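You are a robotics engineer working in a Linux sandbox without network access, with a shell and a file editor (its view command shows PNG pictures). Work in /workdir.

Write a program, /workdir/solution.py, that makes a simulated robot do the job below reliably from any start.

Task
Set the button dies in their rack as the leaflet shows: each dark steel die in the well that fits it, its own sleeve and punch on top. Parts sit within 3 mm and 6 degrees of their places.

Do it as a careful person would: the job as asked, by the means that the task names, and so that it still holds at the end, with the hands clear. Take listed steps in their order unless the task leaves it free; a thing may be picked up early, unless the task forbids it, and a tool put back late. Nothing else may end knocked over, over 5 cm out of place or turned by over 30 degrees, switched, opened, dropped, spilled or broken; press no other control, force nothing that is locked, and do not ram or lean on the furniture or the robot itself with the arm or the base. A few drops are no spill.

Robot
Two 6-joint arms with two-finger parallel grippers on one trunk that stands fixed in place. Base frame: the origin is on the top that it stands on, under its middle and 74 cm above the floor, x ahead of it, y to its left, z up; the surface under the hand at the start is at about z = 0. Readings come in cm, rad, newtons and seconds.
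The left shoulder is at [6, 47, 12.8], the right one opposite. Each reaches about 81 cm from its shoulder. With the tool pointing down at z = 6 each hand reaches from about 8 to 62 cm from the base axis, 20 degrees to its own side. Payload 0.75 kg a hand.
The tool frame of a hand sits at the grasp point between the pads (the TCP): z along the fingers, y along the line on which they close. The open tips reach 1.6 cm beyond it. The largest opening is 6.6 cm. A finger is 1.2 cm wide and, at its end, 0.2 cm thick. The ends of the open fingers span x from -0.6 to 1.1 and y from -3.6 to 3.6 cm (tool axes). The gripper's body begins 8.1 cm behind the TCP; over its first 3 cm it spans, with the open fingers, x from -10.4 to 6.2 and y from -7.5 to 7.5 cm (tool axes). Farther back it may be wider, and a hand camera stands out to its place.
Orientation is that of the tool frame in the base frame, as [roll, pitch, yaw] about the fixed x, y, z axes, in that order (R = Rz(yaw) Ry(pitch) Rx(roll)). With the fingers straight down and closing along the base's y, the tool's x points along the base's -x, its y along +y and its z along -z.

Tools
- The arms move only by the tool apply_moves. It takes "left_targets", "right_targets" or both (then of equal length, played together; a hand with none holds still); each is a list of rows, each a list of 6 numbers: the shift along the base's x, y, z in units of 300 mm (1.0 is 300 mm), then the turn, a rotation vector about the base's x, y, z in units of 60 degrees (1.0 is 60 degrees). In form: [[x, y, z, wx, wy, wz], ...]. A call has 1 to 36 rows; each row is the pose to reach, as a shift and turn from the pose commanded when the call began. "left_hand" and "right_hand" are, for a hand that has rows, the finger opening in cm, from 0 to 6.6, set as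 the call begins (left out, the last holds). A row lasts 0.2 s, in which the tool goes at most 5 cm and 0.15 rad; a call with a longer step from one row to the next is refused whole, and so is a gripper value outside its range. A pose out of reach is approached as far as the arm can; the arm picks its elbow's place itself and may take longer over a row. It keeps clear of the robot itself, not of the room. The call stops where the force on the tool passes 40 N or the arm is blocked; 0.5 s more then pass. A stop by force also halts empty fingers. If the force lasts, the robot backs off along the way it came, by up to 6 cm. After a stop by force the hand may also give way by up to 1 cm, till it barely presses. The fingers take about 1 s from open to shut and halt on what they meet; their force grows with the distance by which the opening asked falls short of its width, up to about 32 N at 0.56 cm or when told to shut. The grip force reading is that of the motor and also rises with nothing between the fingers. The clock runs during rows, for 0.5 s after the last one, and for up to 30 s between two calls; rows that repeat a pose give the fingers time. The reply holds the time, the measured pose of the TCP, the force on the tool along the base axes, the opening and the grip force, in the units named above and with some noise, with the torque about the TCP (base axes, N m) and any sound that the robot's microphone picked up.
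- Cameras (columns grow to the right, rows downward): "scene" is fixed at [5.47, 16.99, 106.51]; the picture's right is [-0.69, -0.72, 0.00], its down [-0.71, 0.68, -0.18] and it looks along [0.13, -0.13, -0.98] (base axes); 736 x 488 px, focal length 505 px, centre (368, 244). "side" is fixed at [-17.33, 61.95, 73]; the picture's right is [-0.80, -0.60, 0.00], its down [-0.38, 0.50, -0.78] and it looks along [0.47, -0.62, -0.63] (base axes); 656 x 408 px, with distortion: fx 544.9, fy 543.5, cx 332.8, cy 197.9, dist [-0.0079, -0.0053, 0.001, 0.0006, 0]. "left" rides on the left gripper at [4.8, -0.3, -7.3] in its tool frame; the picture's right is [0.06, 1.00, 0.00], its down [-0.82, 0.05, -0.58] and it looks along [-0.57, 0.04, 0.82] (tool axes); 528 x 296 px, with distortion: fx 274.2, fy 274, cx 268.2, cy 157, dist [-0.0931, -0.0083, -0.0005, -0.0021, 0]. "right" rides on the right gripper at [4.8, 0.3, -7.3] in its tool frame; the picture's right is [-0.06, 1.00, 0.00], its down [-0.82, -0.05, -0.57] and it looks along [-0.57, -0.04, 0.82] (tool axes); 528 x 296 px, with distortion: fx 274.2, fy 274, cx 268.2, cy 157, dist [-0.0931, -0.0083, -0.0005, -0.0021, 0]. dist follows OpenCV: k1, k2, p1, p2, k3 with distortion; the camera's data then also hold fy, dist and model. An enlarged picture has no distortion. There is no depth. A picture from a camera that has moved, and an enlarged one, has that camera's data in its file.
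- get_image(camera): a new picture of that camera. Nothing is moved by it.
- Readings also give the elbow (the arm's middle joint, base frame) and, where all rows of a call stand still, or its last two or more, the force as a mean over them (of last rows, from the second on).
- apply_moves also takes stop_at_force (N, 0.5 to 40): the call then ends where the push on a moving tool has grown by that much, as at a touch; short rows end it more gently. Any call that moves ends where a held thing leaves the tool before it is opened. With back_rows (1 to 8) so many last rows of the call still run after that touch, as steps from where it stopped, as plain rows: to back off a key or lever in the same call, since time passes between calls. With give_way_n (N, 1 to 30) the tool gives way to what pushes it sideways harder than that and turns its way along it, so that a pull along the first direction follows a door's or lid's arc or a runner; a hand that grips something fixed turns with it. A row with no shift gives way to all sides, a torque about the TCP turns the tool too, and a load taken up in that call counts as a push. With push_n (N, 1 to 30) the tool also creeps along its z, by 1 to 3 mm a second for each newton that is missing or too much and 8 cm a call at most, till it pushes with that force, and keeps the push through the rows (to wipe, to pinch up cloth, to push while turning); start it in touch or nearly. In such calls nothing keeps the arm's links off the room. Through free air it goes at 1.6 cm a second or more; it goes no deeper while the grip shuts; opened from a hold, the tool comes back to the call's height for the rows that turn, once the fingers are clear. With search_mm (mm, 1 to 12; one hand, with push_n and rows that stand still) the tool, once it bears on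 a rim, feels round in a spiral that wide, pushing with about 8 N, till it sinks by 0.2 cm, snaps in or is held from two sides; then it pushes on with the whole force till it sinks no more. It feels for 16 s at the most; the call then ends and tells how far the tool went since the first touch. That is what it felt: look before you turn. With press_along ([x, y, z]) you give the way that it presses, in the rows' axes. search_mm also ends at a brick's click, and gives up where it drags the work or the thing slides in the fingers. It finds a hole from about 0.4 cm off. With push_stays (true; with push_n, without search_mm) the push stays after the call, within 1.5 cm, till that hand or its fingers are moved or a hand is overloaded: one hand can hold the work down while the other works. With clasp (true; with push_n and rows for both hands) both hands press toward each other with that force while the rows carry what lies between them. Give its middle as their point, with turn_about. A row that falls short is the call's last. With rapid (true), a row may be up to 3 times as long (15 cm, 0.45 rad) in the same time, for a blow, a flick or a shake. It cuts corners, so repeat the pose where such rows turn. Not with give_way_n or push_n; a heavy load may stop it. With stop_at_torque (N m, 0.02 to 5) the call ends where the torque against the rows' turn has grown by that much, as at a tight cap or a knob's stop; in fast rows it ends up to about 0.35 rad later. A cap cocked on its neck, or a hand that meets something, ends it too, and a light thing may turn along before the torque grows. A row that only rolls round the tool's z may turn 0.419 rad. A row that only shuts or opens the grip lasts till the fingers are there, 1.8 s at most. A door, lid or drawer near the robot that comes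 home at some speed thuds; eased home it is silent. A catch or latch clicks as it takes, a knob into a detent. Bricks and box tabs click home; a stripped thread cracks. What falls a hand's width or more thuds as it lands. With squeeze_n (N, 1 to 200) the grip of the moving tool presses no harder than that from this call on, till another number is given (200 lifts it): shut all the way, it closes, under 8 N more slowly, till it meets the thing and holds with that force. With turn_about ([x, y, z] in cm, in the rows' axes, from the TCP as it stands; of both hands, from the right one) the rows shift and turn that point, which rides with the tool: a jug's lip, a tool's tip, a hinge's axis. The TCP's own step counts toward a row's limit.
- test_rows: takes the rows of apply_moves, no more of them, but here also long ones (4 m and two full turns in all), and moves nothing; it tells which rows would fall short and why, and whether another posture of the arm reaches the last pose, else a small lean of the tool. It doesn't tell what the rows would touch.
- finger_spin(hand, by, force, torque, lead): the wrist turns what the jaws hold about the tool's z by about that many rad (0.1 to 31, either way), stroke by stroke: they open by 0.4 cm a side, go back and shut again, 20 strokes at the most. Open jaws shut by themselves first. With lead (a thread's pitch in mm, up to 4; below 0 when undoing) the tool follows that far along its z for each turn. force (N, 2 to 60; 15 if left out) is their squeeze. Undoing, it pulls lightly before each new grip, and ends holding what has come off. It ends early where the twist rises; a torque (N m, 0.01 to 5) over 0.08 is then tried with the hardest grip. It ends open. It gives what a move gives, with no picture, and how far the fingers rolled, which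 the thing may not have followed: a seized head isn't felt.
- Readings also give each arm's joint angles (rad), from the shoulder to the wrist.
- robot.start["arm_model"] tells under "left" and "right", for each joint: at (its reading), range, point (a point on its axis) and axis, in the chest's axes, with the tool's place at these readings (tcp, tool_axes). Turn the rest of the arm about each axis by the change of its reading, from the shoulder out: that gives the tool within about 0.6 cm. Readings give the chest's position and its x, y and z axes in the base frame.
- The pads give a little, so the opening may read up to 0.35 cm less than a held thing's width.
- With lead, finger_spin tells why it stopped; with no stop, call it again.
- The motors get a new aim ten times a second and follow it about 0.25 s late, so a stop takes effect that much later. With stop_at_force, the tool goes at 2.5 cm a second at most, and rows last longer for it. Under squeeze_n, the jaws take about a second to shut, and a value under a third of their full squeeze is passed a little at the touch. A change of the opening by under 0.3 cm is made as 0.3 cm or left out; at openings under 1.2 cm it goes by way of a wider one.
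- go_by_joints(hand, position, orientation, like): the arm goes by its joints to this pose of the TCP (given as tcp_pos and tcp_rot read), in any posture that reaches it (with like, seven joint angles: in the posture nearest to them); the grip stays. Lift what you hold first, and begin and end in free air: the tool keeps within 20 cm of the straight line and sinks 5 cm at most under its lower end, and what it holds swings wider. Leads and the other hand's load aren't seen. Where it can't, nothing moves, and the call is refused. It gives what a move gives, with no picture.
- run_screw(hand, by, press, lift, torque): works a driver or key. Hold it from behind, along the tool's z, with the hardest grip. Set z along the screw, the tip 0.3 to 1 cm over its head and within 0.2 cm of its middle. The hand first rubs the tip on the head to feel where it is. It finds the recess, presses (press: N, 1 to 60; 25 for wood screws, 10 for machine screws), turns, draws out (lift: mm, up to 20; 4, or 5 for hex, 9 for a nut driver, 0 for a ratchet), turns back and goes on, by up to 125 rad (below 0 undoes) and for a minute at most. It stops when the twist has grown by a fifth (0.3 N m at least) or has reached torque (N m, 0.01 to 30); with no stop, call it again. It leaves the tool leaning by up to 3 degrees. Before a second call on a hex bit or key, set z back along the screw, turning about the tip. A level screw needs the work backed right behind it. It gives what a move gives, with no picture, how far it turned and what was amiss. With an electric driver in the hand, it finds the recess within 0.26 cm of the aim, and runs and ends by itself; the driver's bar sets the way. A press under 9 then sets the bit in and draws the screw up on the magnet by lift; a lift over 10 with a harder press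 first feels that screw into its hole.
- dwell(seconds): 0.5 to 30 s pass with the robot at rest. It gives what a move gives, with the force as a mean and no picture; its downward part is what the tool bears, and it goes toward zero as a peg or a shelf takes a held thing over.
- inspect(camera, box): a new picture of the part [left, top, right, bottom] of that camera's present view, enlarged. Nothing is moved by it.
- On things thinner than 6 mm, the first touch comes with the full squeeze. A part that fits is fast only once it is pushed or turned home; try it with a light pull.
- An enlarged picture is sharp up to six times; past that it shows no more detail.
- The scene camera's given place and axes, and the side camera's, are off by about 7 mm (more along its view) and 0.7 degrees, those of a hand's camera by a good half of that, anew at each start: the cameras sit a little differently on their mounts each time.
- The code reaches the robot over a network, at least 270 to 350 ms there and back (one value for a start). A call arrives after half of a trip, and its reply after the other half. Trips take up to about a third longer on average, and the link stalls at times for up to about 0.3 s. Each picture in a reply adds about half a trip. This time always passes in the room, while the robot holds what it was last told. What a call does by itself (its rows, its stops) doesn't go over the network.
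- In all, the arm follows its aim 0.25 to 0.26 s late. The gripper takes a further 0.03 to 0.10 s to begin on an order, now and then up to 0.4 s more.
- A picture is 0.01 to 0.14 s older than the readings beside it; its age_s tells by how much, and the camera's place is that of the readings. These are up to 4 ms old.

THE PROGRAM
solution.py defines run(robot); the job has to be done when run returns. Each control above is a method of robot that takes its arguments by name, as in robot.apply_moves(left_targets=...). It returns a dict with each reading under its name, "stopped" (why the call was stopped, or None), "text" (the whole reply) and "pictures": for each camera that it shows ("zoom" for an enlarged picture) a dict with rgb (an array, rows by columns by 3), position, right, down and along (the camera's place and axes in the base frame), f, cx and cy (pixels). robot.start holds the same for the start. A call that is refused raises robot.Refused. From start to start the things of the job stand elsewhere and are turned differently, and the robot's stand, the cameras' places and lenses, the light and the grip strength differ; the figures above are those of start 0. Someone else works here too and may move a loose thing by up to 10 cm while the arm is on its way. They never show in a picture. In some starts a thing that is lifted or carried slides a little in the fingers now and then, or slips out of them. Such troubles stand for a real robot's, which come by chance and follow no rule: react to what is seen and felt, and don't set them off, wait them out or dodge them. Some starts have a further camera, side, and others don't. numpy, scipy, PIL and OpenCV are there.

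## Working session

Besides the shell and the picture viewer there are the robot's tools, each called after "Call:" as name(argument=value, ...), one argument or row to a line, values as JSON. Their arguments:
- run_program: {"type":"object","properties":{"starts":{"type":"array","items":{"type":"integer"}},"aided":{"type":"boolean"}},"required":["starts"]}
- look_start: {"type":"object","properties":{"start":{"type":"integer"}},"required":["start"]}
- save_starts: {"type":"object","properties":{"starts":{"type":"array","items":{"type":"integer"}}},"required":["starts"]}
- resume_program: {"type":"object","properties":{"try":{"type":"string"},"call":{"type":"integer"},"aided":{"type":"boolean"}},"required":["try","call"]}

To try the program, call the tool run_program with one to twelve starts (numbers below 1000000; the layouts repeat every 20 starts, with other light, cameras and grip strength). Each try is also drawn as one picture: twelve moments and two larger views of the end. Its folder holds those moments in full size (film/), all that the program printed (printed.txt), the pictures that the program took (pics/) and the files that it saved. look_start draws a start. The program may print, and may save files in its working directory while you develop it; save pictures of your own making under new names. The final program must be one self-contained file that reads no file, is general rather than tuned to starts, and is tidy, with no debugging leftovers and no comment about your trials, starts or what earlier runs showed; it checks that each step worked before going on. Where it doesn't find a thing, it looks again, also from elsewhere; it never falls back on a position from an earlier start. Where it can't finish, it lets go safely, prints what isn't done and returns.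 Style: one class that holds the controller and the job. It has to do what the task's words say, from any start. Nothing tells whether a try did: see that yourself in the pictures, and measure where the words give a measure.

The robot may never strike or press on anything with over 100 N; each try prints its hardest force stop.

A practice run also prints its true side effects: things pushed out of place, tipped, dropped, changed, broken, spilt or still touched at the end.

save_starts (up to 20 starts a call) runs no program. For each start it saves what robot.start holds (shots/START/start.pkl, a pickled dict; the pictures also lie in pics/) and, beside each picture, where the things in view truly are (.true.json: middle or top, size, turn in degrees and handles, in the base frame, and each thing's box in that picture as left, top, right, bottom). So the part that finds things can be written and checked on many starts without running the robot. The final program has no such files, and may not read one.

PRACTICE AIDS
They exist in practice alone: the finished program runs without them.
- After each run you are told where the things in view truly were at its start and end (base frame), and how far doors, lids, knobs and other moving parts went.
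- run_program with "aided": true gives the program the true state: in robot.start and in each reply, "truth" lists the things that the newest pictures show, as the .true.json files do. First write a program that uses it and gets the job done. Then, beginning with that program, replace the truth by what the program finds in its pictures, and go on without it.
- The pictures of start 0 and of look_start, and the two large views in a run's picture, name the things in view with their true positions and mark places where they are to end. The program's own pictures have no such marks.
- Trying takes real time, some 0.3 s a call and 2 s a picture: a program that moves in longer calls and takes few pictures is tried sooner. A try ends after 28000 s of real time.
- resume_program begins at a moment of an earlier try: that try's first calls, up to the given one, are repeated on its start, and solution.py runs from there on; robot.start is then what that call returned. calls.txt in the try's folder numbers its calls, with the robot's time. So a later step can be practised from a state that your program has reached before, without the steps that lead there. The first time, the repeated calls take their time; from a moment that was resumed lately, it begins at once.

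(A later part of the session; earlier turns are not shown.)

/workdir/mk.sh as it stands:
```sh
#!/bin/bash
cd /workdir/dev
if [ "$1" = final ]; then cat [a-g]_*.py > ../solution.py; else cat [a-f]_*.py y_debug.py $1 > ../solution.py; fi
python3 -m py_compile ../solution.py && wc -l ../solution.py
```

View /workdir/view/ends027.png

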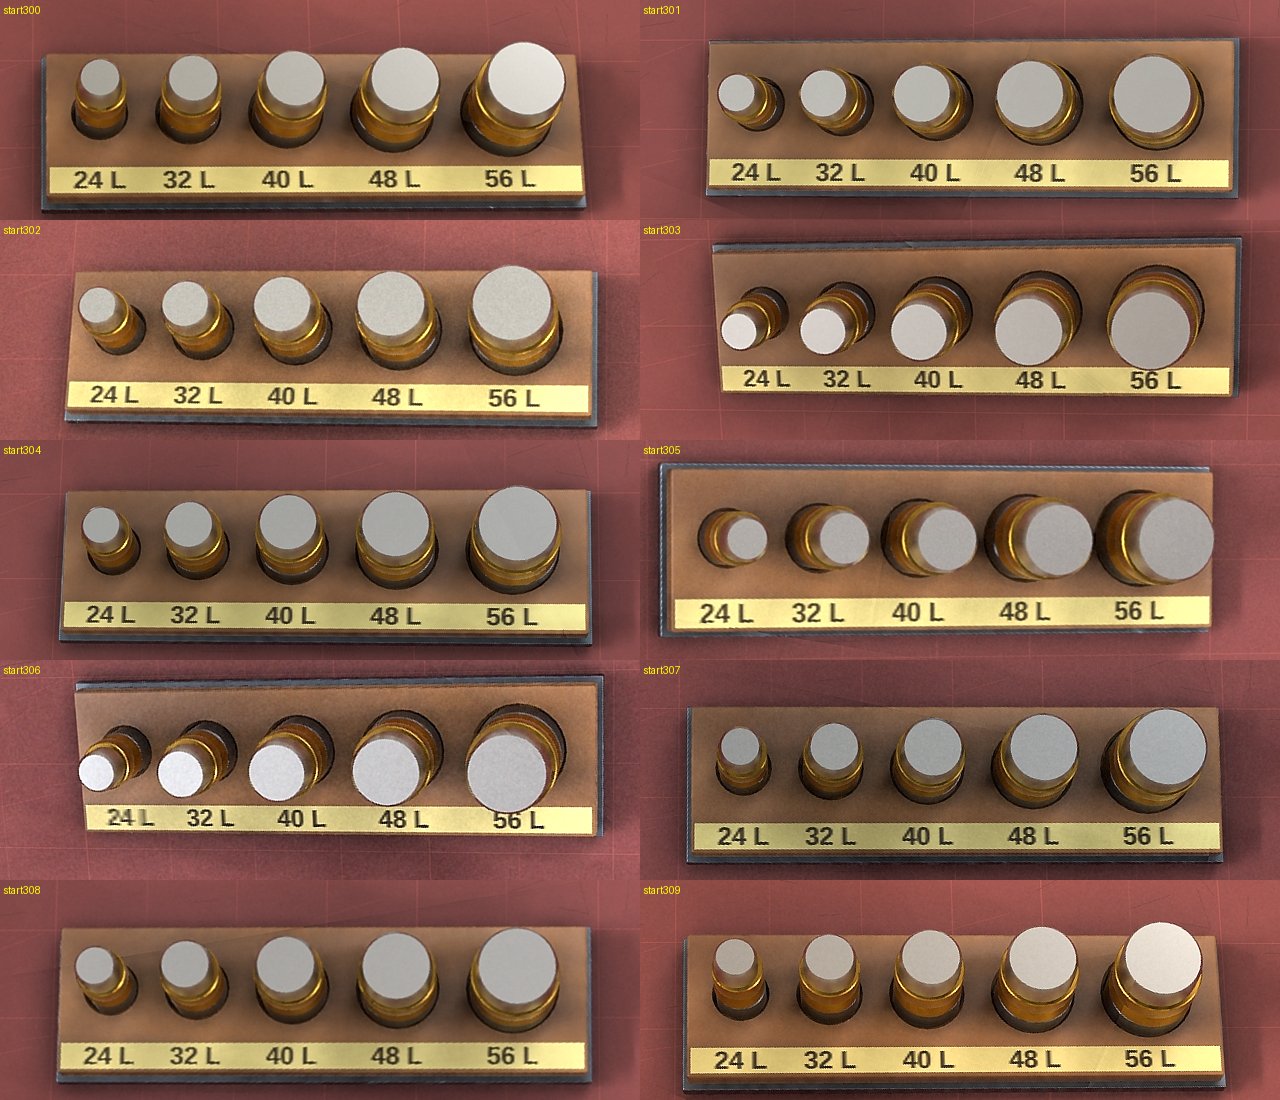

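Call:
run_program(
  starts=[310,311,312,313,314,315,316,317,318,319],
  aided=false,
)

```text
start 310: the program ran to its end; ended at 662 s after 362 calls; force stops 0; side effects: none; picture: runs/028_start310/film.png
truly, at the start (base frame, cm): tiny button die middle [24.1, 18.2, 2.9], turned 91.0 degrees; tiny die sleeve middle [41.6, 15.1, 2.4], turned 170.0 degrees; tiny die punch middle [40.7, -8.4, 2.6], turned -162.0 degrees; small button die middle [38.0, -28.2, 2.9], turned -90.0 degrees; small die sleeve middle [23.9, 24.6, 2.4], turned -39.0 degrees; small die punch middle [39.1, -13.2, 2.6], turned -169.0 degrees; medium button die middle [36.2, 31.8, 2.9], turned 14.0 degrees; medium die sleeve middle [23.3, -33.4, 2.4], turned -19.0 degrees; medium die punch middle [34.5, 17.9, 2.6], turned 82.0 degrees; large button die middle [41.9, -21.7, 2.9], turned 118.0 degrees; large die sleeve middle [30.0, -28.2, 2.4], turned -90.0 degrees; large die punch middle [21.0, 31.0, 2.6], turned 50.0 degrees; giant button die middle [30.0, -21.4, 2.9], turned -90.0 degrees; giant die sleeve middle [20.5, 0.9, 2.4], turned -79.0 degrees; giant die punch middle [29.2, -36.0, 2.6], turned -87.0 degrees; die rack middle [30.0, -2.0, 2.3], turned -90.0 degrees
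truly, at the end (base frame, cm): tiny button die middle [30.6, 9.4, 3.9], turned 60.0 degrees; tiny die sleeve middle [30.6, 9.4, 5.8], turned 169.0 degrees; tiny die punch middle [30.6, 9.3, 7.1], turned -163.0 degrees; small button die middle [30.6, 4.8, 3.9], turned -31.0 degrees; small die sleeve middle [30.6, 4.8, 5.8], turned -84.0 degrees; small die punch middle [30.6, 4.7, 7.1], turned -110.0 degrees; medium button die middle [30.7, -0.4, 3.9], turned -46.0 degrees; medium die sleeve middle [30.6, -0.4, 5.8], turned 74.0 degrees; medium die punch middle [30.6, -0.4, 7.1], turned 37.0 degrees; large button die middle [30.6, -6.1, 3.9], turned 133.0 degrees; large die sleeve middle [30.6, -6.0, 5.8], turned -45.0 degrees; large die punch middle [30.6, -6.0, 7.1], turned 5.0 degrees; giant button die middle [30.5, -12.2, 3.9], turned -60.0 degrees; giant die sleeve middle [30.5, -12.1, 5.8], turned -17.0 degrees; giant die punch middle [30.6, -12.2, 7.1], turned 79.0 degrees; small t-shirt middle [33.8, -50.0, 3.2], its own corners (two of the hem, then the upper outer ends) [[24.1, -52.9, 0.6], [32.9, -54.2, 0.2], [40.9, -57.2, 0.3], [30.3, -40.6, 0.1]], the middle of its top edge [43.8, -46.5, 1.0], 23% lying open
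All dies, sleeves and punches are in the rack.

start 311: the program ran to its end; ended at 725 s after 397 calls; force stops 0; side effects: none; picture: runs/028_start311/film.png
truly, at the start (base frame, cm): tiny button die middle [46.7, 21.9, 2.9], turned 8.0 degrees; tiny die sleeve middle [43.6, 2.4, 2.4], turned 175.0 degrees; tiny die punch middle [28.1, -2.4, 2.6], turned -13.0 degrees; small button die middle [27.2, -19.1, 2.9], turned -58.0 degrees; small die sleeve middle [25.6, 24.5, 2.4], turned -114.0 degrees; small die punch middle [27.1, -6.9, 2.6], turned -109.0 degrees; medium button die middle [30.1, 32.6, 2.9], turned -116.0 degrees; medium die sleeve middle [42.0, -19.4, 2.4], turned -176.0 degrees; medium die punch middle [49.1, 16.6, 1.6], turned -134.0 degrees; large button die middle [44.3, 8.0, 2.9], turned -90.0 degrees; large die sleeve middle [35.0, -18.2, 2.4], turned -90.0 degrees; large die punch middle [29.5, 40.5, 2.6], turned -26.0 degrees; giant button die middle [35.0, -11.4, 2.9], turned -90.0 degrees; giant die sleeve middle [45.9, 38.1, 2.4], turned 42.0 degrees; giant die punch middle [43.0, -25.0, 2.6], turned -90.0 degrees; die rack middle [35.0, 8.0, 2.3], turned -90.0 degrees
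truly, at the end (base frame, cm): tiny button die middle [35.6, 19.3, 3.9], turned -7.0 degrees; tiny die sleeve middle [35.7, 19.3, 5.8], turned 109.0 degrees; tiny die punch middle [35.7, 19.3, 7.1], turned -58.0 degrees; small button die middle [35.6, 14.7, 3.9], turned -72.0 degrees; small die sleeve middle [35.6, 14.7, 5.8], turned -161.0 degrees; small die punch middle [35.6, 14.7, 7.1], turned -170.0 degrees; medium button die middle [35.7, 9.6, 3.9], turned -176.0 degrees; medium die sleeve middle [35.6, 9.5, 5.8], turned 93.0 degrees; medium die punch middle [35.6, 9.5, 7.1], turned -125.0 degrees; large button die middle [35.7, 3.9, 3.9], turned -49.0 degrees; large die sleeve middle [35.7, 3.9, 5.8], turned -30.0 degrees; large die punch middle [35.6, 3.9, 7.1], turned -101.0 degrees; giant button die middle [35.6, -2.2, 3.9], turned -61.0 degrees; giant die sleeve middle [35.6, -2.2, 5.8], turned -35.0 degrees; giant die punch middle [35.6, -2.3, 7.1], turned -30.0 degrees; small t-shirt middle [38.8, -40.0, 3.2], its own corners (two of the hem, then the upper outer ends) [[29.0, -42.9, 0.6], [37.9, -44.2, 0.2], [45.9, -47.3, 0.3], [35.3, -30.6, 0.1]], the middle of its top edge [48.7, -36.5, 1.0], 23% lying open
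All dies, sleeves and punches are in the rack.

start 312: the program ran to its end; ended at 1013 s after 544 calls; force stops 0; side effects: none; picture: runs/028_start312/film.png
truly, at the start (base frame, cm): tiny button die middle [16.6, 16.6, 2.9], turned 10.0 degrees; tiny die sleeve middle [40.0, -16.9, 1.3], turned -90.0 degrees; tiny die punch middle [28.9, -21.7, 2.6], turned 31.0 degrees; small button die middle [36.8, -29.6, 2.9], turned 151.0 degrees; small die sleeve middle [19.1, 22.7, 2.4], turned 34.0 degrees; small die punch middle [35.1, -7.6, 2.6], turned 147.0 degrees; medium button die middle [23.8, 33.1, 2.9], turned -110.0 degrees; medium die sleeve middle [35.7, -35.7, 2.4], turned 108.0 degrees; medium die punch middle [35.8, 8.9, 2.6], turned 151.0 degrees; large button die middle [34.6, 0.4, 2.9], turned 3.0 degrees; large die sleeve middle [25.0, -28.2, 2.4], turned -90.0 degrees; large die punch middle [30.6, 36.4, 1.8], turned 3.0 degrees; giant button die middle [16.1, -16.9, 2.9], turned -149.0 degrees; giant die sleeve middle [33.0, 24.2, 2.4], turned -90.0 degrees; giant die punch middle [17.3, -30.9, 2.6], turned 77.0 degrees; die rack middle [25.0, -2.0, 2.3], turned -90.0 degrees
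truly, at the end (base frame, cm): tiny button die middle [25.6, 9.3, 3.9], turned -6.0 degrees; tiny die sleeve middle [25.6, 9.3, 5.8], turned 45.0 degrees; tiny die punch middle [25.6, 9.3, 7.1], turned 76.0 degrees; small button die middle [25.6, 4.7, 3.9], turned -149.0 degrees; small die sleeve middle [25.6, 4.7, 5.8], turned 3.0 degrees; small die punch middle [25.6, 4.7, 7.1], turned 162.0 degrees; medium button die middle [25.6, -0.4, 3.9], turned -155.0 degrees; medium die sleeve middle [25.6, -0.5, 5.8], turned -177.0 degrees; medium die punch middle [25.6, -0.4, 7.1], turned 136.0 degrees; large button die middle [25.6, -6.1, 3.9], turned -84.0 degrees; large die sleeve middle [25.6, -6.1, 5.8], turned -45.0 degrees; large die punch middle [25.5, -6.1, 7.1], turned -159.0 degrees; giant button die middle [25.6, -12.2, 3.9], turned -113.0 degrees; giant die sleeve middle [25.5, -12.2, 5.8], turned -15.0 degrees; giant die punch middle [25.5, -12.2, 7.1], turned 106.0 degrees; small t-shirt middle [28.8, -50.0, 3.2], its own corners (two of the hem, then the upper outer ends) [[19.0, -52.9, 0.6], [27.9, -54.2, 0.2], [35.9, -57.2, 0.3], [25.3, -40.6, 0.1]], the middle of its top edge [38.7, -46.5, 1.0], 23% lying open
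158 s, large die: it caught on the rim
199 s, large die: it caught on the rim
216 s, large die: it caught on the rim
239 s, large die: it caught on the rim
276 s, large die: it caught on the rim
310 s, large die: it caught on the rim
375 s, giant die: it isn't where it was
All dies, sleeves and punches are in the rack.

start 313: the program ran to its end; ended at 1054 s after 539 calls; force stops 0; side effects: none; picture: runs/028_start313/film.png
truly, at the start (base frame, cm): tiny button die middle [46.1, -4.7, 2.9], turned -85.0 degrees; tiny die sleeve middle [45.6, 3.2, 2.4], turned 14.0 degrees; tiny die punch middle [46.0, -27.2, 2.6], turned -167.0 degrees; small button die middle [41.0, -33.2, 2.9], turned 176.0 degrees; small die sleeve middle [25.7, -3.4, 2.4], turned -65.0 degrees; small die punch middle [48.9, -12.7, 1.3], turned 78.0 degrees; medium button die middle [27.6, 32.4, 1.8], turned 1.0 degrees; medium die sleeve middle [31.9, -41.0, 2.4], turned 12.0 degrees; medium die punch middle [27.4, 4.1, 2.6], turned 170.0 degrees; large button die middle [45.6, 11.1, 2.9], turned -68.0 degrees; large die sleeve middle [27.4, -34.5, 2.4], turned 66.0 degrees; large die punch middle [47.1, 28.2, 2.6], turned 121.0 degrees; giant button die middle [29.5, -26.4, 2.9], turned 8.0 degrees; giant die sleeve middle [28.6, 21.0, 2.4], turned 151.0 degrees; giant die punch middle [43.0, -40.0, 2.6], turned -90.0 degrees; die rack middle [35.0, -7.0, 2.3], turned -90.0 degrees
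truly, at the end (base frame, cm): tiny button die middle [35.7, 4.4, 3.9], turned -53.0 degrees; tiny die sleeve middle [35.6, 4.3, 5.8], turned -16.0 degrees; tiny die punch middle [35.6, 4.3, 7.1], turned -152.0 degrees; small button die middle [35.6, -0.2, 3.9], turned -157.0 degrees; small die sleeve middle [35.5, -0.2, 5.8], turned -20.0 degrees; small die punch middle [35.5, -0.2, 7.1], turned 47.0 degrees; medium button die middle [35.5, -5.4, 3.9], turned 7.0 degrees; medium die sleeve middle [35.6, -5.4, 5.8], turned 148.0 degrees; medium die punch middle [35.6, -5.4, 7.1], turned -115.0 degrees; large button die middle [35.6, -11.1, 3.9], turned -68.0 degrees; large die sleeve middle [35.6, -11.0, 5.8], turned 127.0 degrees; large die punch middle [35.6, -11.1, 7.1], turned 120.0 degrees; giant button die middle [35.7, -17.2, 3.9], turned 53.0 degrees; giant die sleeve middle [35.6, -17.2, 5.8], turned 120.0 degrees; giant die punch middle [35.6, -17.2, 7.1], turned -15.0 degrees; small t-shirt middle [38.8, -55.0, 3.2], its own corners (two of the hem, then the upper outer ends) [[29.0, -57.9, 0.6], [37.9, -59.2, 0.2], [45.9, -62.3, 0.3], [35.3, -45.6, 0.1]], the middle of its top edge [48.7, -51.5, 1.0], 23% lying open
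94 s, tiny die: it caught on the rim
405 s, medium die: it caught on the rim
820 s, tiny punch: it doesn't come into line with its seat
All dies, sleeves and punches are in the rack.

start 314: the program ran to its end; ended at 1069 s after 547 calls; force stops 0; side effects: none; picture: runs/028_start314/film.png
truly, at the start (base frame, cm): tiny button die middle [38.3, 22.8, 2.9], turned 56.0 degrees; tiny die sleeve middle [44.8, -9.9, 2.4], turned 86.0 degrees; tiny die punch middle [43.0, -16.4, 2.6], turned -90.0 degrees; small button die middle [39.9, -22.7, 2.9], turned 77.0 degrees; small die sleeve middle [29.1, 29.1, 2.4], turned 82.0 degrees; small die punch middle [44.3, -5.0, 2.6], turned -90.0 degrees; medium button die middle [25.7, 14.7, 2.9], turned 103.0 degrees; medium die sleeve middle [40.2, -30.3, 2.4], turned 170.0 degrees; medium die punch middle [43.6, 19.5, 2.6], turned 159.0 degrees; large button die middle [46.5, 6.4, 2.9], turned -146.0 degrees; large die sleeve middle [46.4, -30.9, 2.4], turned 61.0 degrees; large die punch middle [31.9, 40.6, 1.8], turned 179.0 degrees; giant button die middle [35.0, -16.4, 2.9], turned -90.0 degrees; giant die sleeve middle [42.0, 40.1, 2.0], turned -31.0 degrees; giant die punch middle [28.5, -26.5, 2.6], turned -154.0 degrees; die rack middle [35.0, 3.0, 2.3], turned -90.0 degrees
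truly, at the end (base frame, cm): tiny button die middle [35.6, 14.3, 3.9], turned -6.0 degrees; tiny die sleeve middle [35.6, 14.3, 5.8], turned 58.0 degrees; tiny die punch middle [35.6, 14.2, 7.1], turned -91.0 degrees; small button die middle [35.6, 9.7, 3.9], turned 92.0 degrees; small die sleeve middle [35.6, 9.7, 5.8], turned 43.0 degrees; small die punch middle [35.7, 9.7, 7.1], turned 44.0 degrees; medium button die middle [35.6, 4.5, 3.9], turned 73.0 degrees; medium die sleeve middle [35.6, 4.5, 5.8], turned -24.0 degrees; medium die punch middle [35.5, 4.5, 7.1], turned 129.0 degrees; large button die middle [35.6, -1.0, 3.9], turned -42.0 degrees; large die sleeve middle [35.5, -1.0, 5.8], turned 134.0 degrees; large die punch middle [35.5, -1.0, 7.1], turned 85.0 degrees; giant button die middle [35.5, -7.2, 3.9], turned -61.0 degrees; giant die sleeve middle [35.5, -7.2, 5.8], turned -69.0 degrees; giant die punch middle [35.5, -7.2, 7.1], turned -99.0 degrees; small t-shirt middle [38.8, -45.0, 3.2], its own corners (two of the hem, then the upper outer ends) [[29.0, -47.9, 0.6], [37.9, -49.2, 0.2], [45.9, -52.3, 0.3], [35.3, -35.6, 0.1]], the middle of its top edge [48.7, -41.5, 1.0], 23% lying open
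558 s, large punch: it slipped out of the fingers
625 s, large punch: it slipped out of the fingers
802 s, giant punch: it slipped out of the fingers
All dies, sleeves and punches are in the rack.

start 315: the program ran to its end; ended at 894 s after 499 calls; force stops 0; side effects: none; picture: runs/028_start315/film.png
truly, at the start (base frame, cm): tiny button die middle [47.0, 13.9, 2.9], turned 29.0 degrees; tiny die sleeve middle [46.7, 8.2, 2.4], turned 97.0 degrees; tiny die punch middle [46.0, -4.5, 2.6], turned -50.0 degrees; small button die middle [43.6, -14.4, 2.9], turned -36.0 degrees; small die sleeve middle [30.5, 40.0, 2.4], turned -177.0 degrees; small die punch middle [43.2, 3.2, 2.6], turned -89.0 degrees; medium button die middle [25.5, 37.6, 2.9], turned -14.0 degrees; medium die sleeve middle [38.9, -24.2, 2.4], turned -54.0 degrees; medium die punch middle [27.2, 8.1, 2.6], turned -169.0 degrees; large button die middle [27.7, 29.6, 2.9], turned -105.0 degrees; large die sleeve middle [26.2, -22.4, 2.4], turned 33.0 degrees; large die punch middle [46.8, 30.9, 2.6], turned -106.0 degrees; giant button die middle [28.1, -13.6, 2.9], turned 121.0 degrees; giant die sleeve middle [38.3, 34.1, 2.4], turned -12.0 degrees; giant die punch middle [50.1, -25.2, 2.0], turned -94.0 degrees; die rack middle [35.0, 8.0, 2.3], turned -90.0 degrees
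truly, at the end (base frame, cm): tiny button die middle [35.6, 19.3, 3.9], turned 13.0 degrees; tiny die sleeve middle [35.6, 19.3, 5.8], turned 99.0 degrees; tiny die punch middle [35.6, 19.2, 7.1], turned -64.0 degrees; small button die middle [35.7, 14.7, 3.9], turned -52.0 degrees; small die sleeve middle [35.6, 14.7, 5.8], turned 107.0 degrees; small die punch middle [35.6, 14.7, 7.1], turned 16.0 degrees; medium button die middle [35.6, 9.5, 3.9], turned -104.0 degrees; medium die sleeve middle [35.6, 9.6, 5.8], turned 4.0 degrees; medium die punch middle [35.6, 9.6, 7.1], turned 116.0 degrees; large button die middle [35.6, 3.9, 3.9], turned -165.0 degrees; large die sleeve middle [35.6, 3.8, 5.8], turned 77.0 degrees; large die punch middle [35.6, 3.8, 7.1], turned -120.0 degrees; giant button die middle [35.6, -2.3, 3.9], turned 151.0 degrees; giant die sleeve middle [35.6, -2.3, 5.8], turned -86.0 degrees; giant die punch middle [35.6, -2.3, 7.1], turned 59.0 degrees; small t-shirt middle [38.8, -40.0, 3.2], its own corners (two of the hem, then the upper outer ends) [[29.0, -42.9, 0.6], [37.9, -44.2, 0.2], [45.9, -47.3, 0.3], [35.3, -30.6, 0.1]], the middle of its top edge [48.7, -36.5, 1.0], 23% lying open
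87 s, tiny die: it caught on the rim
173 s, large die: it caught on the rim
192 s, large die: it caught on the rim
356 s, small die: it caught on the rim
All dies, sleeves and punches are in the rack.

start 316: the program ran to its end; ended at 904 s after 491 calls; force stops 0; side effects: none; picture: runs/028_start316/film.png
truly, at the start (base frame, cm): tiny button die middle [26.5, 18.4, 2.9], turned 64.0 degrees; tiny die sleeve middle [27.2, 5.5, 2.4], turned -16.0 degrees; tiny die punch middle [42.6, -15.7, 2.6], turned 167.0 degrees; small button die middle [43.0, -28.2, 2.9], turned -90.0 degrees; small die sleeve middle [34.5, 22.8, 2.4], turned 122.0 degrees; small die punch middle [44.0, 17.8, 2.6], turned 73.0 degrees; medium button die middle [25.5, 24.1, 2.9], turned -93.0 degrees; medium die sleeve middle [34.4, -30.5, 2.4], turned 135.0 degrees; medium die punch middle [43.1, 9.5, 2.6], turned -14.0 degrees; large button die middle [44.3, -2.0, 2.9], turned -90.0 degrees; large die sleeve middle [25.7, -26.2, 2.4], turned -79.0 degrees; large die punch middle [50.5, 34.1, 1.8], turned -33.0 degrees; giant button die middle [35.0, -21.4, 2.9], turned -90.0 degrees; giant die sleeve middle [31.1, 30.4, 2.4], turned 156.0 degrees; giant die punch middle [46.8, -34.2, 2.6], turned -141.0 degrees; die rack middle [35.0, -2.0, 2.3], turned -90.0 degrees
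truly, at the end (base frame, cm): tiny button die middle [35.7, 9.4, 3.9], turned 32.0 degrees; tiny die sleeve middle [35.6, 9.3, 5.8], turned -92.0 degrees; tiny die punch middle [35.6, 9.3, 7.1], turned -163.0 degrees; small button die middle [35.6, 4.7, 3.9], turned 0.0 degrees; small die sleeve middle [35.6, 4.7, 5.8], turned 76.0 degrees; small die punch middle [35.6, 4.7, 7.1], turned 42.0 degrees; medium button die middle [35.6, -0.4, 3.9], turned -137.0 degrees; medium die sleeve middle [35.6, -0.5, 5.8], turned -166.0 degrees; medium die punch middle [35.6, -0.5, 7.1], turned -59.0 degrees; large button die middle [35.6, -6.1, 3.9], turned 165.0 degrees; large die sleeve middle [35.6, -6.1, 5.8], turned -36.0 degrees; large die punch middle [35.6, -6.0, 7.1], turned -9.0 degrees; giant button die middle [35.6, -12.2, 3.9], turned -61.0 degrees; giant die sleeve middle [35.6, -12.2, 5.8], turned -143.0 degrees; giant die punch middle [35.5, -12.2, 7.1], turned -67.0 degrees; small t-shirt middle [38.8, -50.0, 3.2], its own corners (two of the hem, then the upper outer ends) [[29.0, -52.9, 0.6], [37.9, -54.2, 0.2], [45.9, -57.3, 0.3], [35.3, -40.6, 0.1]], the middle of its top edge [48.7, -46.5, 1.0], 23% lying open
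102 s, tiny die: it caught on the rim
149 s, medium die: it caught on the rim
288 s, small die: it caught on the rim
All dies, sleeves and punches are in the rack.

start 317: the program ran to its end; ended at 766 s after 397 calls; force stops 0; side effects: none; picture: runs/028_start317/film.png
truly, at the start (base frame, cm): tiny button die middle [40.6, 7.0, 2.9], turned -53.0 degrees; tiny die sleeve middle [22.8, -10.2, 2.4], turned -161.0 degrees; tiny die punch middle [22.2, -21.1, 2.6], turned -93.0 degrees; small button die middle [22.0, -26.1, 2.9], turned 117.0 degrees; small die sleeve middle [25.3, 31.0, 2.4], turned 127.0 degrees; small die punch middle [40.3, 0.0, 2.6], turned -120.0 degrees; medium button die middle [38.9, 33.2, 2.9], turned -38.0 degrees; medium die sleeve middle [20.1, -32.4, 2.4], turned 166.0 degrees; medium die punch middle [38.0, 17.4, 2.6], turned -90.0 degrees; large button die middle [21.2, -1.5, 2.9], turned -142.0 degrees; large die sleeve middle [38.7, -27.3, 2.4], turned 3.0 degrees; large die punch middle [23.5, 20.5, 2.6], turned 42.0 degrees; giant button die middle [30.0, -21.4, 2.9], turned -90.0 degrees; giant die sleeve middle [32.5, 32.2, 2.4], turned -5.0 degrees; giant die punch middle [38.0, -35.0, 2.6], turned -90.0 degrees; die rack middle [30.0, -2.0, 2.3], turned -90.0 degrees
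truly, at the end (base frame, cm): tiny button die middle [30.6, 9.4, 3.9], turned -68.0 degrees; tiny die sleeve middle [30.5, 9.4, 5.8], turned -56.0 degrees; tiny die punch middle [30.5, 9.4, 7.1], turned -108.0 degrees; small button die middle [30.6, 4.8, 3.9], turned 145.0 degrees; small die sleeve middle [30.5, 4.8, 5.8], turned 80.0 degrees; small die punch middle [30.6, 4.7, 7.1], turned 60.0 degrees; medium button die middle [30.6, -0.4, 3.9], turned -98.0 degrees; medium die sleeve middle [30.5, -0.5, 5.8], turned -150.0 degrees; medium die punch middle [30.5, -0.5, 7.1], turned -135.0 degrees; large button die middle [30.6, -6.1, 3.9], turned -82.0 degrees; large die sleeve middle [30.6, -6.1, 5.8], turned 63.0 degrees; large die punch middle [30.5, -6.1, 7.1], turned 13.0 degrees; giant button die middle [30.6, -12.3, 3.9], turned -61.0 degrees; giant die sleeve middle [30.6, -12.3, 5.8], turned 55.0 degrees; giant die punch middle [30.5, -12.3, 7.1], turned -16.0 degrees; small t-shirt middle [33.8, -50.0, 3.2], its own corners (two of the hem, then the upper outer ends) [[24.0, -52.9, 0.6], [32.9, -54.2, 0.2], [40.9, -57.2, 0.3], [30.3, -40.6, 0.1]], the middle of its top edge [43.7, -46.5, 1.0], 23% lying open
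176 s, large die: it caught on the rim
All dies, sleeves and punches are in the rack.

start 318: the program ran to its end; ended at 793 s after 416 calls; force stops 0; side effects: none; picture: runs/028_start318/film.png
truly, at the start (base frame, cm): tiny button die middle [41.8, 17.5, 2.9], turned -74.0 degrees; tiny die sleeve middle [37.5, -0.9, 2.4], turned -68.0 degrees; tiny die punch middle [38.1, -7.2, 2.6], turned 107.0 degrees; small button die middle [38.4, -26.7, 2.9], turned 86.0 degrees; small die sleeve middle [20.2, 9.9, 2.4], turned -86.0 degrees; small die punch middle [33.5, -21.8, 2.6], turned -33.0 degrees; medium button die middle [40.5, 23.7, 2.9], turned 165.0 degrees; medium die sleeve middle [21.3, -32.9, 2.4], turned 107.0 degrees; medium die punch middle [21.4, 19.7, 2.6], turned 141.0 degrees; large button die middle [38.9, 11.2, 2.9], turned -90.0 degrees; large die sleeve middle [21.0, -23.6, 2.4], turned 128.0 degrees; large die punch middle [36.9, 33.4, 2.6], turned -157.0 degrees; giant button die middle [21.4, 2.9, 2.9], turned -76.0 degrees; giant die sleeve middle [20.3, 29.1, 2.4], turned -76.0 degrees; giant die punch middle [30.3, -34.9, 2.6], turned -70.0 degrees; die rack middle [30.0, -2.0, 2.3], turned -90.0 degrees
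truly, at the end (base frame, cm): tiny button die middle [30.6, 9.3, 3.9], turned -74.0 degrees; tiny die sleeve middle [30.6, 9.3, 5.8], turned 22.0 degrees; tiny die punch middle [30.6, 9.3, 7.1], turned 152.0 degrees; small button die middle [30.7, 4.7, 3.9], turned 146.0 degrees; small die sleeve middle [30.7, 4.7, 5.8], turned -102.0 degrees; small die punch middle [30.7, 4.8, 7.1], turned 11.0 degrees; medium button die middle [30.7, -0.4, 3.9], turned 105.0 degrees; medium die sleeve middle [30.7, -0.5, 5.8], turned 166.0 degrees; medium die punch middle [30.7, -0.5, 7.1], turned 111.0 degrees; large button die middle [30.6, -6.1, 3.9], turned -150.0 degrees; large die sleeve middle [30.6, -6.2, 5.8], turned 173.0 degrees; large die punch middle [30.6, -6.2, 7.1], turned 129.0 degrees; giant button die middle [30.6, -12.2, 3.9], turned -135.0 degrees; giant die sleeve middle [30.6, -12.2, 5.8], turned -1.0 degrees; giant die punch middle [30.5, -12.2, 7.1], turned 96.0 degrees; small t-shirt middle [33.8, -50.0, 3.2], its own corners (two of the hem, then the upper outer ends) [[24.0, -52.9, 0.6], [32.9, -54.2, 0.2], [40.9, -57.2, 0.3], [30.3, -40.6, 0.1]], the middle of its top edge [43.7, -46.5, 1.0], 23% lying open
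89 s, tiny die: it caught on the rim
All dies, sleeves and punches are in the rack.

start 319: the program ran to its end; ended at 1065 s after 558 calls; force stops 0; side effects: none; picture: runs/028_start319/film.png
truly, at the start (base frame, cm): tiny button die middle [35.0, 22.4, 2.9], turned -90.0 degrees; tiny die sleeve middle [26.7, -6.5, 2.4], turned -36.0 degrees; tiny die punch middle [45.2, -4.1, 2.6], turned -93.0 degrees; small button die middle [29.1, -28.5, 2.9], turned 97.0 degrees; small die sleeve middle [41.3, 42.2, 1.5], turned -6.0 degrees; small die punch middle [27.4, 5.1, 2.6], turned -152.0 degrees; medium button die middle [28.9, 25.8, 2.9], turned 40.0 degrees; medium die sleeve middle [45.0, -19.3, 2.4], turned 56.0 degrees; medium die punch middle [43.7, 20.8, 2.6], turned 175.0 degrees; large button die middle [44.1, 11.6, 2.9], turned 80.0 degrees; large die sleeve middle [36.2, -26.3, 2.4], turned 35.0 degrees; large die punch middle [28.4, 37.4, 2.6], turned -145.0 degrees; giant button die middle [33.7, -18.6, 2.9], turned 31.0 degrees; giant die sleeve middle [47.0, 31.1, 2.4], turned 119.0 degrees; giant die punch middle [25.8, -22.0, 2.6], turned 45.0 degrees; die rack middle [35.0, 3.0, 2.3], turned -90.0 degrees
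truly, at the end (base frame, cm): tiny button die middle [35.7, 14.3, 3.9], turned -136.0 degrees; tiny die sleeve middle [35.7, 14.4, 5.8], turned 75.0 degrees; tiny die punch middle [35.6, 14.4, 7.1], turned -124.0 degrees; small button die middle [35.6, 9.7, 3.9], turned 100.0 degrees; small die sleeve middle [35.7, 9.7, 5.8], turned -178.0 degrees; small die punch middle [35.6, 9.7, 7.1], turned 132.0 degrees; medium button die middle [35.7, 4.6, 3.9], turned -6.0 degrees; medium die sleeve middle [35.7, 4.5, 5.8], turned 75.0 degrees; medium die punch middle [35.7, 4.5, 7.1], turned 114.0 degrees; large button die middle [35.7, -1.1, 3.9], turned -69.0 degrees; large die sleeve middle [35.6, -1.1, 5.8], turned 95.0 degrees; large die punch middle [35.6, -1.1, 7.1], turned 139.0 degrees; giant button die middle [35.6, -7.2, 3.9], turned 75.0 degrees; giant die sleeve middle [35.6, -7.3, 5.8], turned 45.0 degrees; giant die punch middle [35.6, -7.3, 7.1], turned 89.0 degrees; small t-shirt middle [38.8, -45.0, 3.2], its own corners (two of the hem, then the upper outer ends) [[29.0, -47.9, 0.6], [37.9, -49.2, 0.2], [45.9, -52.3, 0.3], [35.3, -35.6, 0.1]], the middle of its top edge [48.7, -41.5, 1.0], 23% lying open
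160 s, large die: it caught on the rim
334 s, small die: it caught on the rim
384 s, small sleeve: it slipped out of the fingers
634 s, medium sleeve: it doesn't come into line with its seat
707 s, tiny sleeve: it slipped out of the fingers
769 s, tiny sleeve: it caught on the rim
998 s, large punch: it isn't where it was
All dies, sleeves and punches are in the rack.
```

```bash
cd /workdir && cp solution.py solution_20of20.py && rm -rf dev_bak4 && cp -r dev dev_bak4 && python3 ends.py 028 && cat runs/02[78]_start*/printed.txt | sed 's/^[0-9]* s, //' | sort | uniq -c | sort -rn | head -30
```

```text
     20 All dies, sleeves and punches are in the rack.
     15 large die: it caught on the rim
      7 small die: it caught on the rim
      5 tiny die: it caught on the rim
      5 medium die: it caught on the rim
      2 tiny punch: it slipped out of the fingers
      2 small sleeve: it slipped out of the fingers
      2 large punch: it slipped out of the fingers
      2 giant die: it caught on the rim
      1 tiny sleeve: it slipped out of the fingers
      1 tiny sleeve: it caught on the rim
      1 tiny punch: it isn't where it was
      1 tiny punch: it doesn't come into line with its seat
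      1 tiny die: it slipped out of the fingers
      1 tiny die: it isn't where it was
      1 small sleeve: the arm fell short
      1 small sleeve: the arm can't get there this way
      1 small punch: it slipped out of the fingers
      1 medium sleeve: it doesn't come into line with its seat
      1 medium die: it slipped out of the fingers
      1 large punch: it isn't where it was
      1 giant sleeve: it slipped out of the fingers
      1 giant punch: it slipped out of the fingers
      1 giant punch: it caught on the rim
      1 giant die: it isn't where it was
```

View /workdir/view/ends028.png

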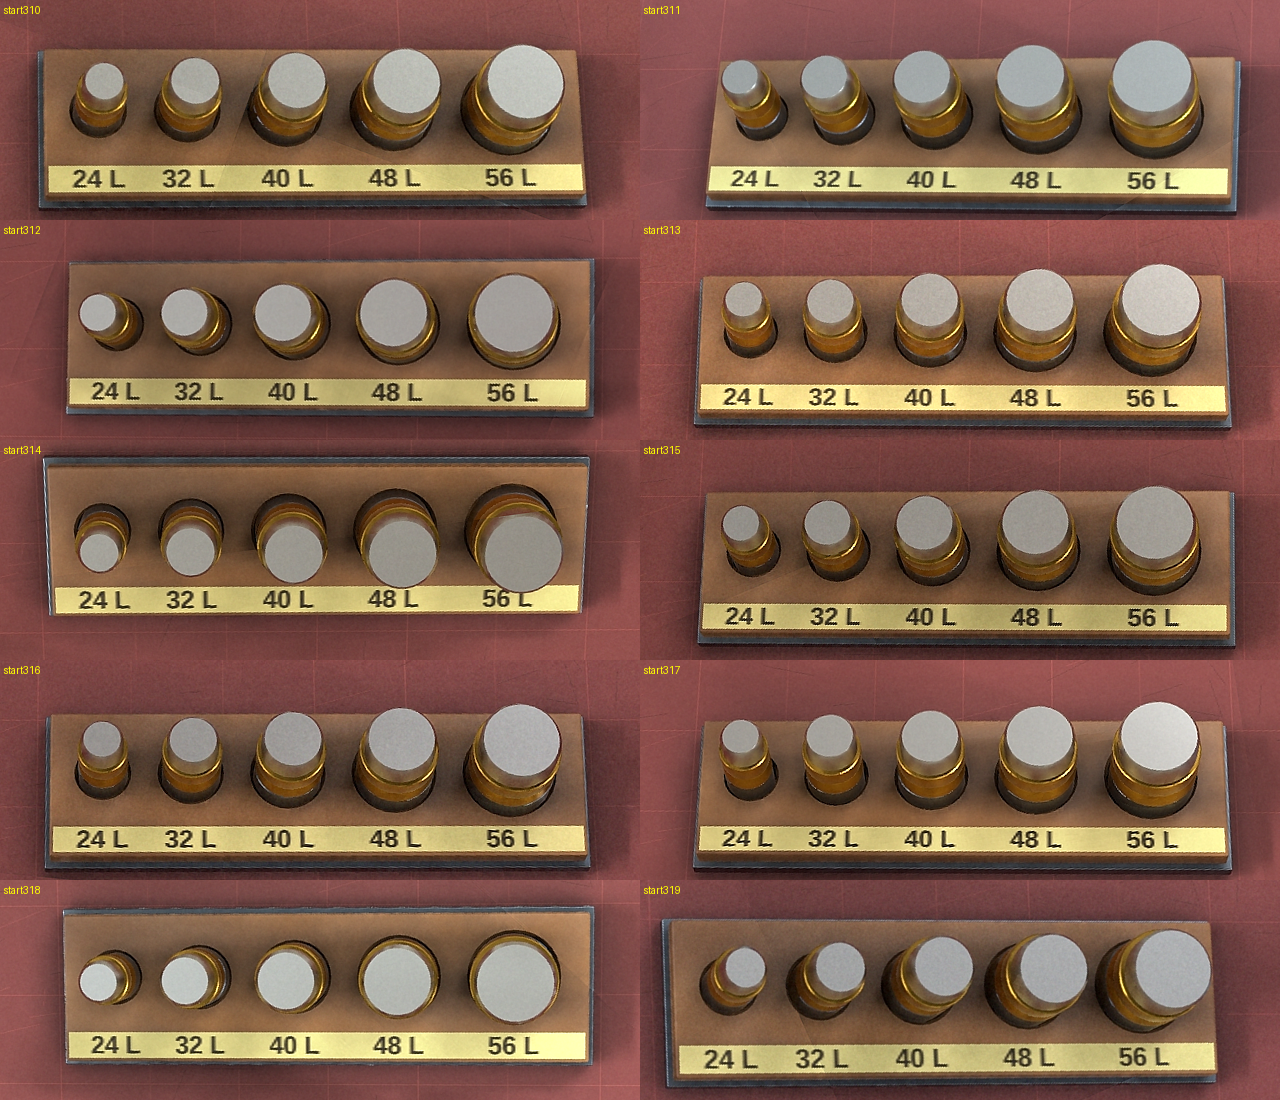

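```bash
cd /workdir && cat > dev/z_dies.py <<'EOF'


class Debug(Debug):
    def next_part(s):
        p=super().next_part()
        if p is not None and p.kind!='die': raise SystemExit('dies only')
        return p
EOF
sed -i "s/raise SystemExit('dies only')/raise KeyError('dies only')/" dev/z_dies.py; ./mk.sh z_dies.py
```

```text
1634 ../solution.py
```

Call:
run_program(
  starts=[312,315,316],
  aided=true,
)

```text
start 312: the program crashed; ended at 265 s after 142 calls; force stops 0; side effects: none; picture: runs/029_start312/film.png
truly, at the start (base frame, cm): tiny button die middle [16.6, 16.6, 2.9], turned 10.0 degrees; tiny die sleeve middle [40.0, -16.9, 1.3], turned -90.0 degrees; tiny die punch middle [28.9, -21.7, 2.6], turned 31.0 degrees; small button die middle [36.8, -29.6, 2.9], turned 151.0 degrees; small die sleeve middle [19.1, 22.7, 2.4], turned 34.0 degrees; small die punch middle [35.1, -7.6, 2.6], turned 147.0 degrees; medium button die middle [23.8, 33.1, 2.9], turned -110.0 degrees; medium die sleeve middle [35.7, -35.7, 2.4], turned 108.0 degrees; medium die punch middle [35.8, 8.9, 2.6], turned 151.0 degrees; large button die middle [34.6, 0.4, 2.9], turned 3.0 degrees; large die sleeve middle [25.0, -28.2, 2.4], turned -90.0 degrees; large die punch middle [30.6, 36.4, 1.8], turned 3.0 degrees; giant button die middle [16.1, -16.9, 2.9], turned -149.0 degrees; giant die sleeve middle [33.0, 24.2, 2.4], turned -90.0 degrees; giant die punch middle [17.3, -30.9, 2.6], turned 77.0 degrees; die rack middle [25.0, -2.0, 2.3], turned -90.0 degrees
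truly, at the end (base frame, cm): tiny button die middle [25.6, 9.4, 3.9], turned -6.0 degrees; tiny die sleeve middle [40.0, -16.9, 1.3], turned -90.0 degrees; tiny die punch middle [28.9, -21.7, 2.6], turned 31.0 degrees; small button die middle [25.6, 4.8, 3.9], turned -151.0 degrees; small die sleeve middle [19.1, 22.7, 2.4], turned 34.0 degrees; small die punch middle [35.1, -7.6, 2.6], turned 147.0 degrees; medium button die middle [25.6, -0.4, 3.9], turned -155.0 degrees; medium die sleeve middle [35.7, -35.7, 2.4], turned 108.0 degrees; medium die punch middle [35.8, 8.9, 2.6], turned 151.0 degrees; large button die middle [25.6, -6.1, 3.9], turned -26.0 degrees; large die sleeve middle [25.0, -28.2, 2.4], turned -90.0 degrees; large die punch middle [30.6, 36.4, 1.8], turned 3.0 degrees; giant button die middle [25.5, -12.2, 3.9], turned -120.0 degrees; giant die sleeve middle [33.0, 24.2, 2.4], turned -90.0 degrees; giant die punch middle [17.3, -30.9, 2.6], turned 77.0 degrees; die rack middle [25.0, -2.0, 2.3], turned -90.0 degrees
calls 142 looks 36 real 395 cpu 59
Traceback (most recent call last):
  File "solution.py", line 1625, in run
    try: s.work()
         ~~~~~~^^
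  File "solution.py", line 1556, in work
    self.set_parts()
    ~~~~~~~~~~~~~~^^
  File "solution.py", line 1542, in set_parts
    while part := self.next_part():
                  ~~~~~~~~~~~~~~^^
  File "solution.py", line 1633, in next_part
    if p is not None and p.kind!='die': raise KeyError('dies only')
                                        ^^^^^^^^^^^^^^^^^^^^^^^^^^^
KeyError: 'dies only'

start 315: the program crashed; ended at 407 s after 233 calls; force stops 0; side effects: none; picture: runs/029_start315/film.png
truly, at the start (base frame, cm): tiny button die middle [47.0, 13.9, 2.9], turned 29.0 degrees; tiny die sleeve middle [46.7, 8.2, 2.4], turned 97.0 degrees; tiny die punch middle [46.0, -4.5, 2.6], turned -50.0 degrees; small button die middle [43.6, -14.4, 2.9], turned -36.0 degrees; small die sleeve middle [30.5, 40.0, 2.4], turned -177.0 degrees; small die punch middle [43.2, 3.2, 2.6], turned -89.0 degrees; medium button die middle [25.5, 37.6, 2.9], turned -14.0 degrees; medium die sleeve middle [38.9, -24.2, 2.4], turned -54.0 degrees; medium die punch middle [27.2, 8.1, 2.6], turned -169.0 degrees; large button die middle [27.7, 29.6, 2.9], turned -105.0 degrees; large die sleeve middle [26.2, -22.4, 2.4], turned 33.0 degrees; large die punch middle [46.8, 30.9, 2.6], turned -106.0 degrees; giant button die middle [28.1, -13.6, 2.9], turned 121.0 degrees; giant die sleeve middle [38.3, 34.1, 2.4], turned -12.0 degrees; giant die punch middle [50.1, -25.2, 2.0], turned -94.0 degrees; die rack middle [35.0, 8.0, 2.3], turned -90.0 degrees
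truly, at the end (base frame, cm): tiny button die middle [35.6, 19.4, 3.9], turned 13.0 degrees; tiny die sleeve middle [46.7, 8.2, 2.4], turned 97.0 degrees; tiny die punch middle [46.0, -4.5, 2.6], turned -50.0 degrees; small button die middle [35.6, 14.8, 3.9], turned -52.0 degrees; small die sleeve middle [30.5, 40.0, 2.4], turned -177.0 degrees; small die punch middle [43.2, 3.2, 2.6], turned -89.0 degrees; medium button die middle [35.6, 9.5, 3.9], turned -104.0 degrees; medium die sleeve middle [38.9, -24.2, 2.4], turned -54.0 degrees; medium die punch middle [27.2, 8.1, 2.6], turned -169.0 degrees; large button die middle [35.6, 3.9, 3.9], turned -148.0 degrees; large die sleeve middle [26.2, -22.4, 2.4], turned 33.0 degrees; large die punch middle [46.8, 30.9, 2.6], turned -106.0 degrees; giant button die middle [35.6, -2.3, 3.9], turned 151.0 degrees; giant die sleeve middle [38.3, 34.1, 2.4], turned -12.0 degrees; giant die punch middle [50.1, -25.2, 2.0], turned -94.0 degrees; die rack middle [35.0, 8.0, 2.3], turned -90.0 degrees
127 s, medium die: it caught on the rim
181 s, large die: it caught on the rim
198 s, large die: it caught on the rim
212 s, large die: it caught on the rim
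252 s, large die: it caught on the rim
calls 233 looks 58 real 584 cpu 67
Traceback (most recent call last):
  File "solution.py", line 1625, in run
    try: s.work()
         ~~~~~~^^
  File "solution.py", line 1556, in work
    self.set_parts()
    ~~~~~~~~~~~~~~^^
  File "solution.py", line 1542, in set_parts
    while part := self.next_part():
                  ~~~~~~~~~~~~~~^^
  File "solution.py", line 1633, in next_part
    if p is not None and p.kind!='die': raise KeyError('dies only')
                                        ^^^^^^^^^^^^^^^^^^^^^^^^^^^
KeyError: 'dies only'

start 316: the program crashed; ended at 312 s after 163 calls; force stops 0; side effects: none; picture: runs/029_start316/film.png
truly, at the start (base frame, cm): tiny button die middle [26.5, 18.4, 2.9], turned 64.0 degrees; tiny die sleeve middle [27.2, 5.5, 2.4], turned -16.0 degrees; tiny die punch middle [42.6, -15.7, 2.6], turned 167.0 degrees; small button die middle [43.0, -28.2, 2.9], turned -90.0 degrees; small die sleeve middle [34.5, 22.8, 2.4], turned 122.0 degrees; small die punch middle [44.0, 17.8, 2.6], turned 73.0 degrees; medium button die middle [25.5, 24.1, 2.9], turned -93.0 degrees; medium die sleeve middle [34.4, -30.5, 2.4], turned 135.0 degrees; medium die punch middle [43.1, 9.5, 2.6], turned -14.0 degrees; large button die middle [44.3, -2.0, 2.9], turned -90.0 degrees; large die sleeve middle [25.7, -26.2, 2.4], turned -79.0 degrees; large die punch middle [50.5, 34.1, 1.8], turned -33.0 degrees; giant button die middle [35.0, -21.4, 2.9], turned -90.0 degrees; giant die sleeve middle [31.1, 30.4, 2.4], turned 156.0 degrees; giant die punch middle [46.8, -34.2, 2.6], turned -141.0 degrees; die rack middle [35.0, -2.0, 2.3], turned -90.0 degrees
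truly, at the end (base frame, cm): tiny button die middle [35.6, 9.4, 3.9], turned 34.0 degrees; tiny die sleeve middle [27.2, 5.5, 2.4], turned -16.0 degrees; tiny die punch middle [42.6, -15.7, 2.6], turned 167.0 degrees; small button die middle [35.7, 4.7, 3.9], turned -1.0 degrees; small die sleeve middle [34.5, 22.8, 2.4], turned 122.0 degrees; small die punch middle [44.0, 17.8, 2.6], turned 73.0 degrees; medium button die middle [35.6, -0.5, 3.9], turned -139.0 degrees; medium die sleeve middle [34.4, -30.5, 2.4], turned 135.0 degrees; medium die punch middle [43.1, 9.5, 2.6], turned -14.0 degrees; large button die middle [35.6, -6.1, 3.9], turned 165.0 degrees; large die sleeve middle [25.7, -26.2, 2.4], turned -79.0 degrees; large die punch middle [50.5, 34.1, 1.8], turned -33.0 degrees; giant button die middle [35.7, -12.2, 3.9], turned -61.0 degrees; giant die sleeve middle [31.1, 30.4, 2.4], turned 156.0 degrees; giant die punch middle [46.8, -34.2, 2.6], turned -141.0 degrees; die rack middle [35.0, -2.0, 2.3], turned -90.0 degrees
201 s, large die: it caught on the rim
256 s, small die: it caught on the rim
calls 163 looks 41 real 456 cpu 61
Traceback (most recent call last):
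  File "solution.py", line 1625, in run
    try: s.work()
         ~~~~~~^^
  File "solution.py", line 1556, in work
    self.set_parts()
    ~~~~~~~~~~~~~~^^
  File "solution.py", line 1542, in set_parts
    while part := self.next_part():
                  ~~~~~~~~~~~~~~^^
  File "solution.py", line 1633, in next_part
    if p is not None and p.kind!='die': raise KeyError('dies only')
                                        ^^^^^^^^^^^^^^^^^^^^^^^^^^^
KeyError: 'dies only'
```

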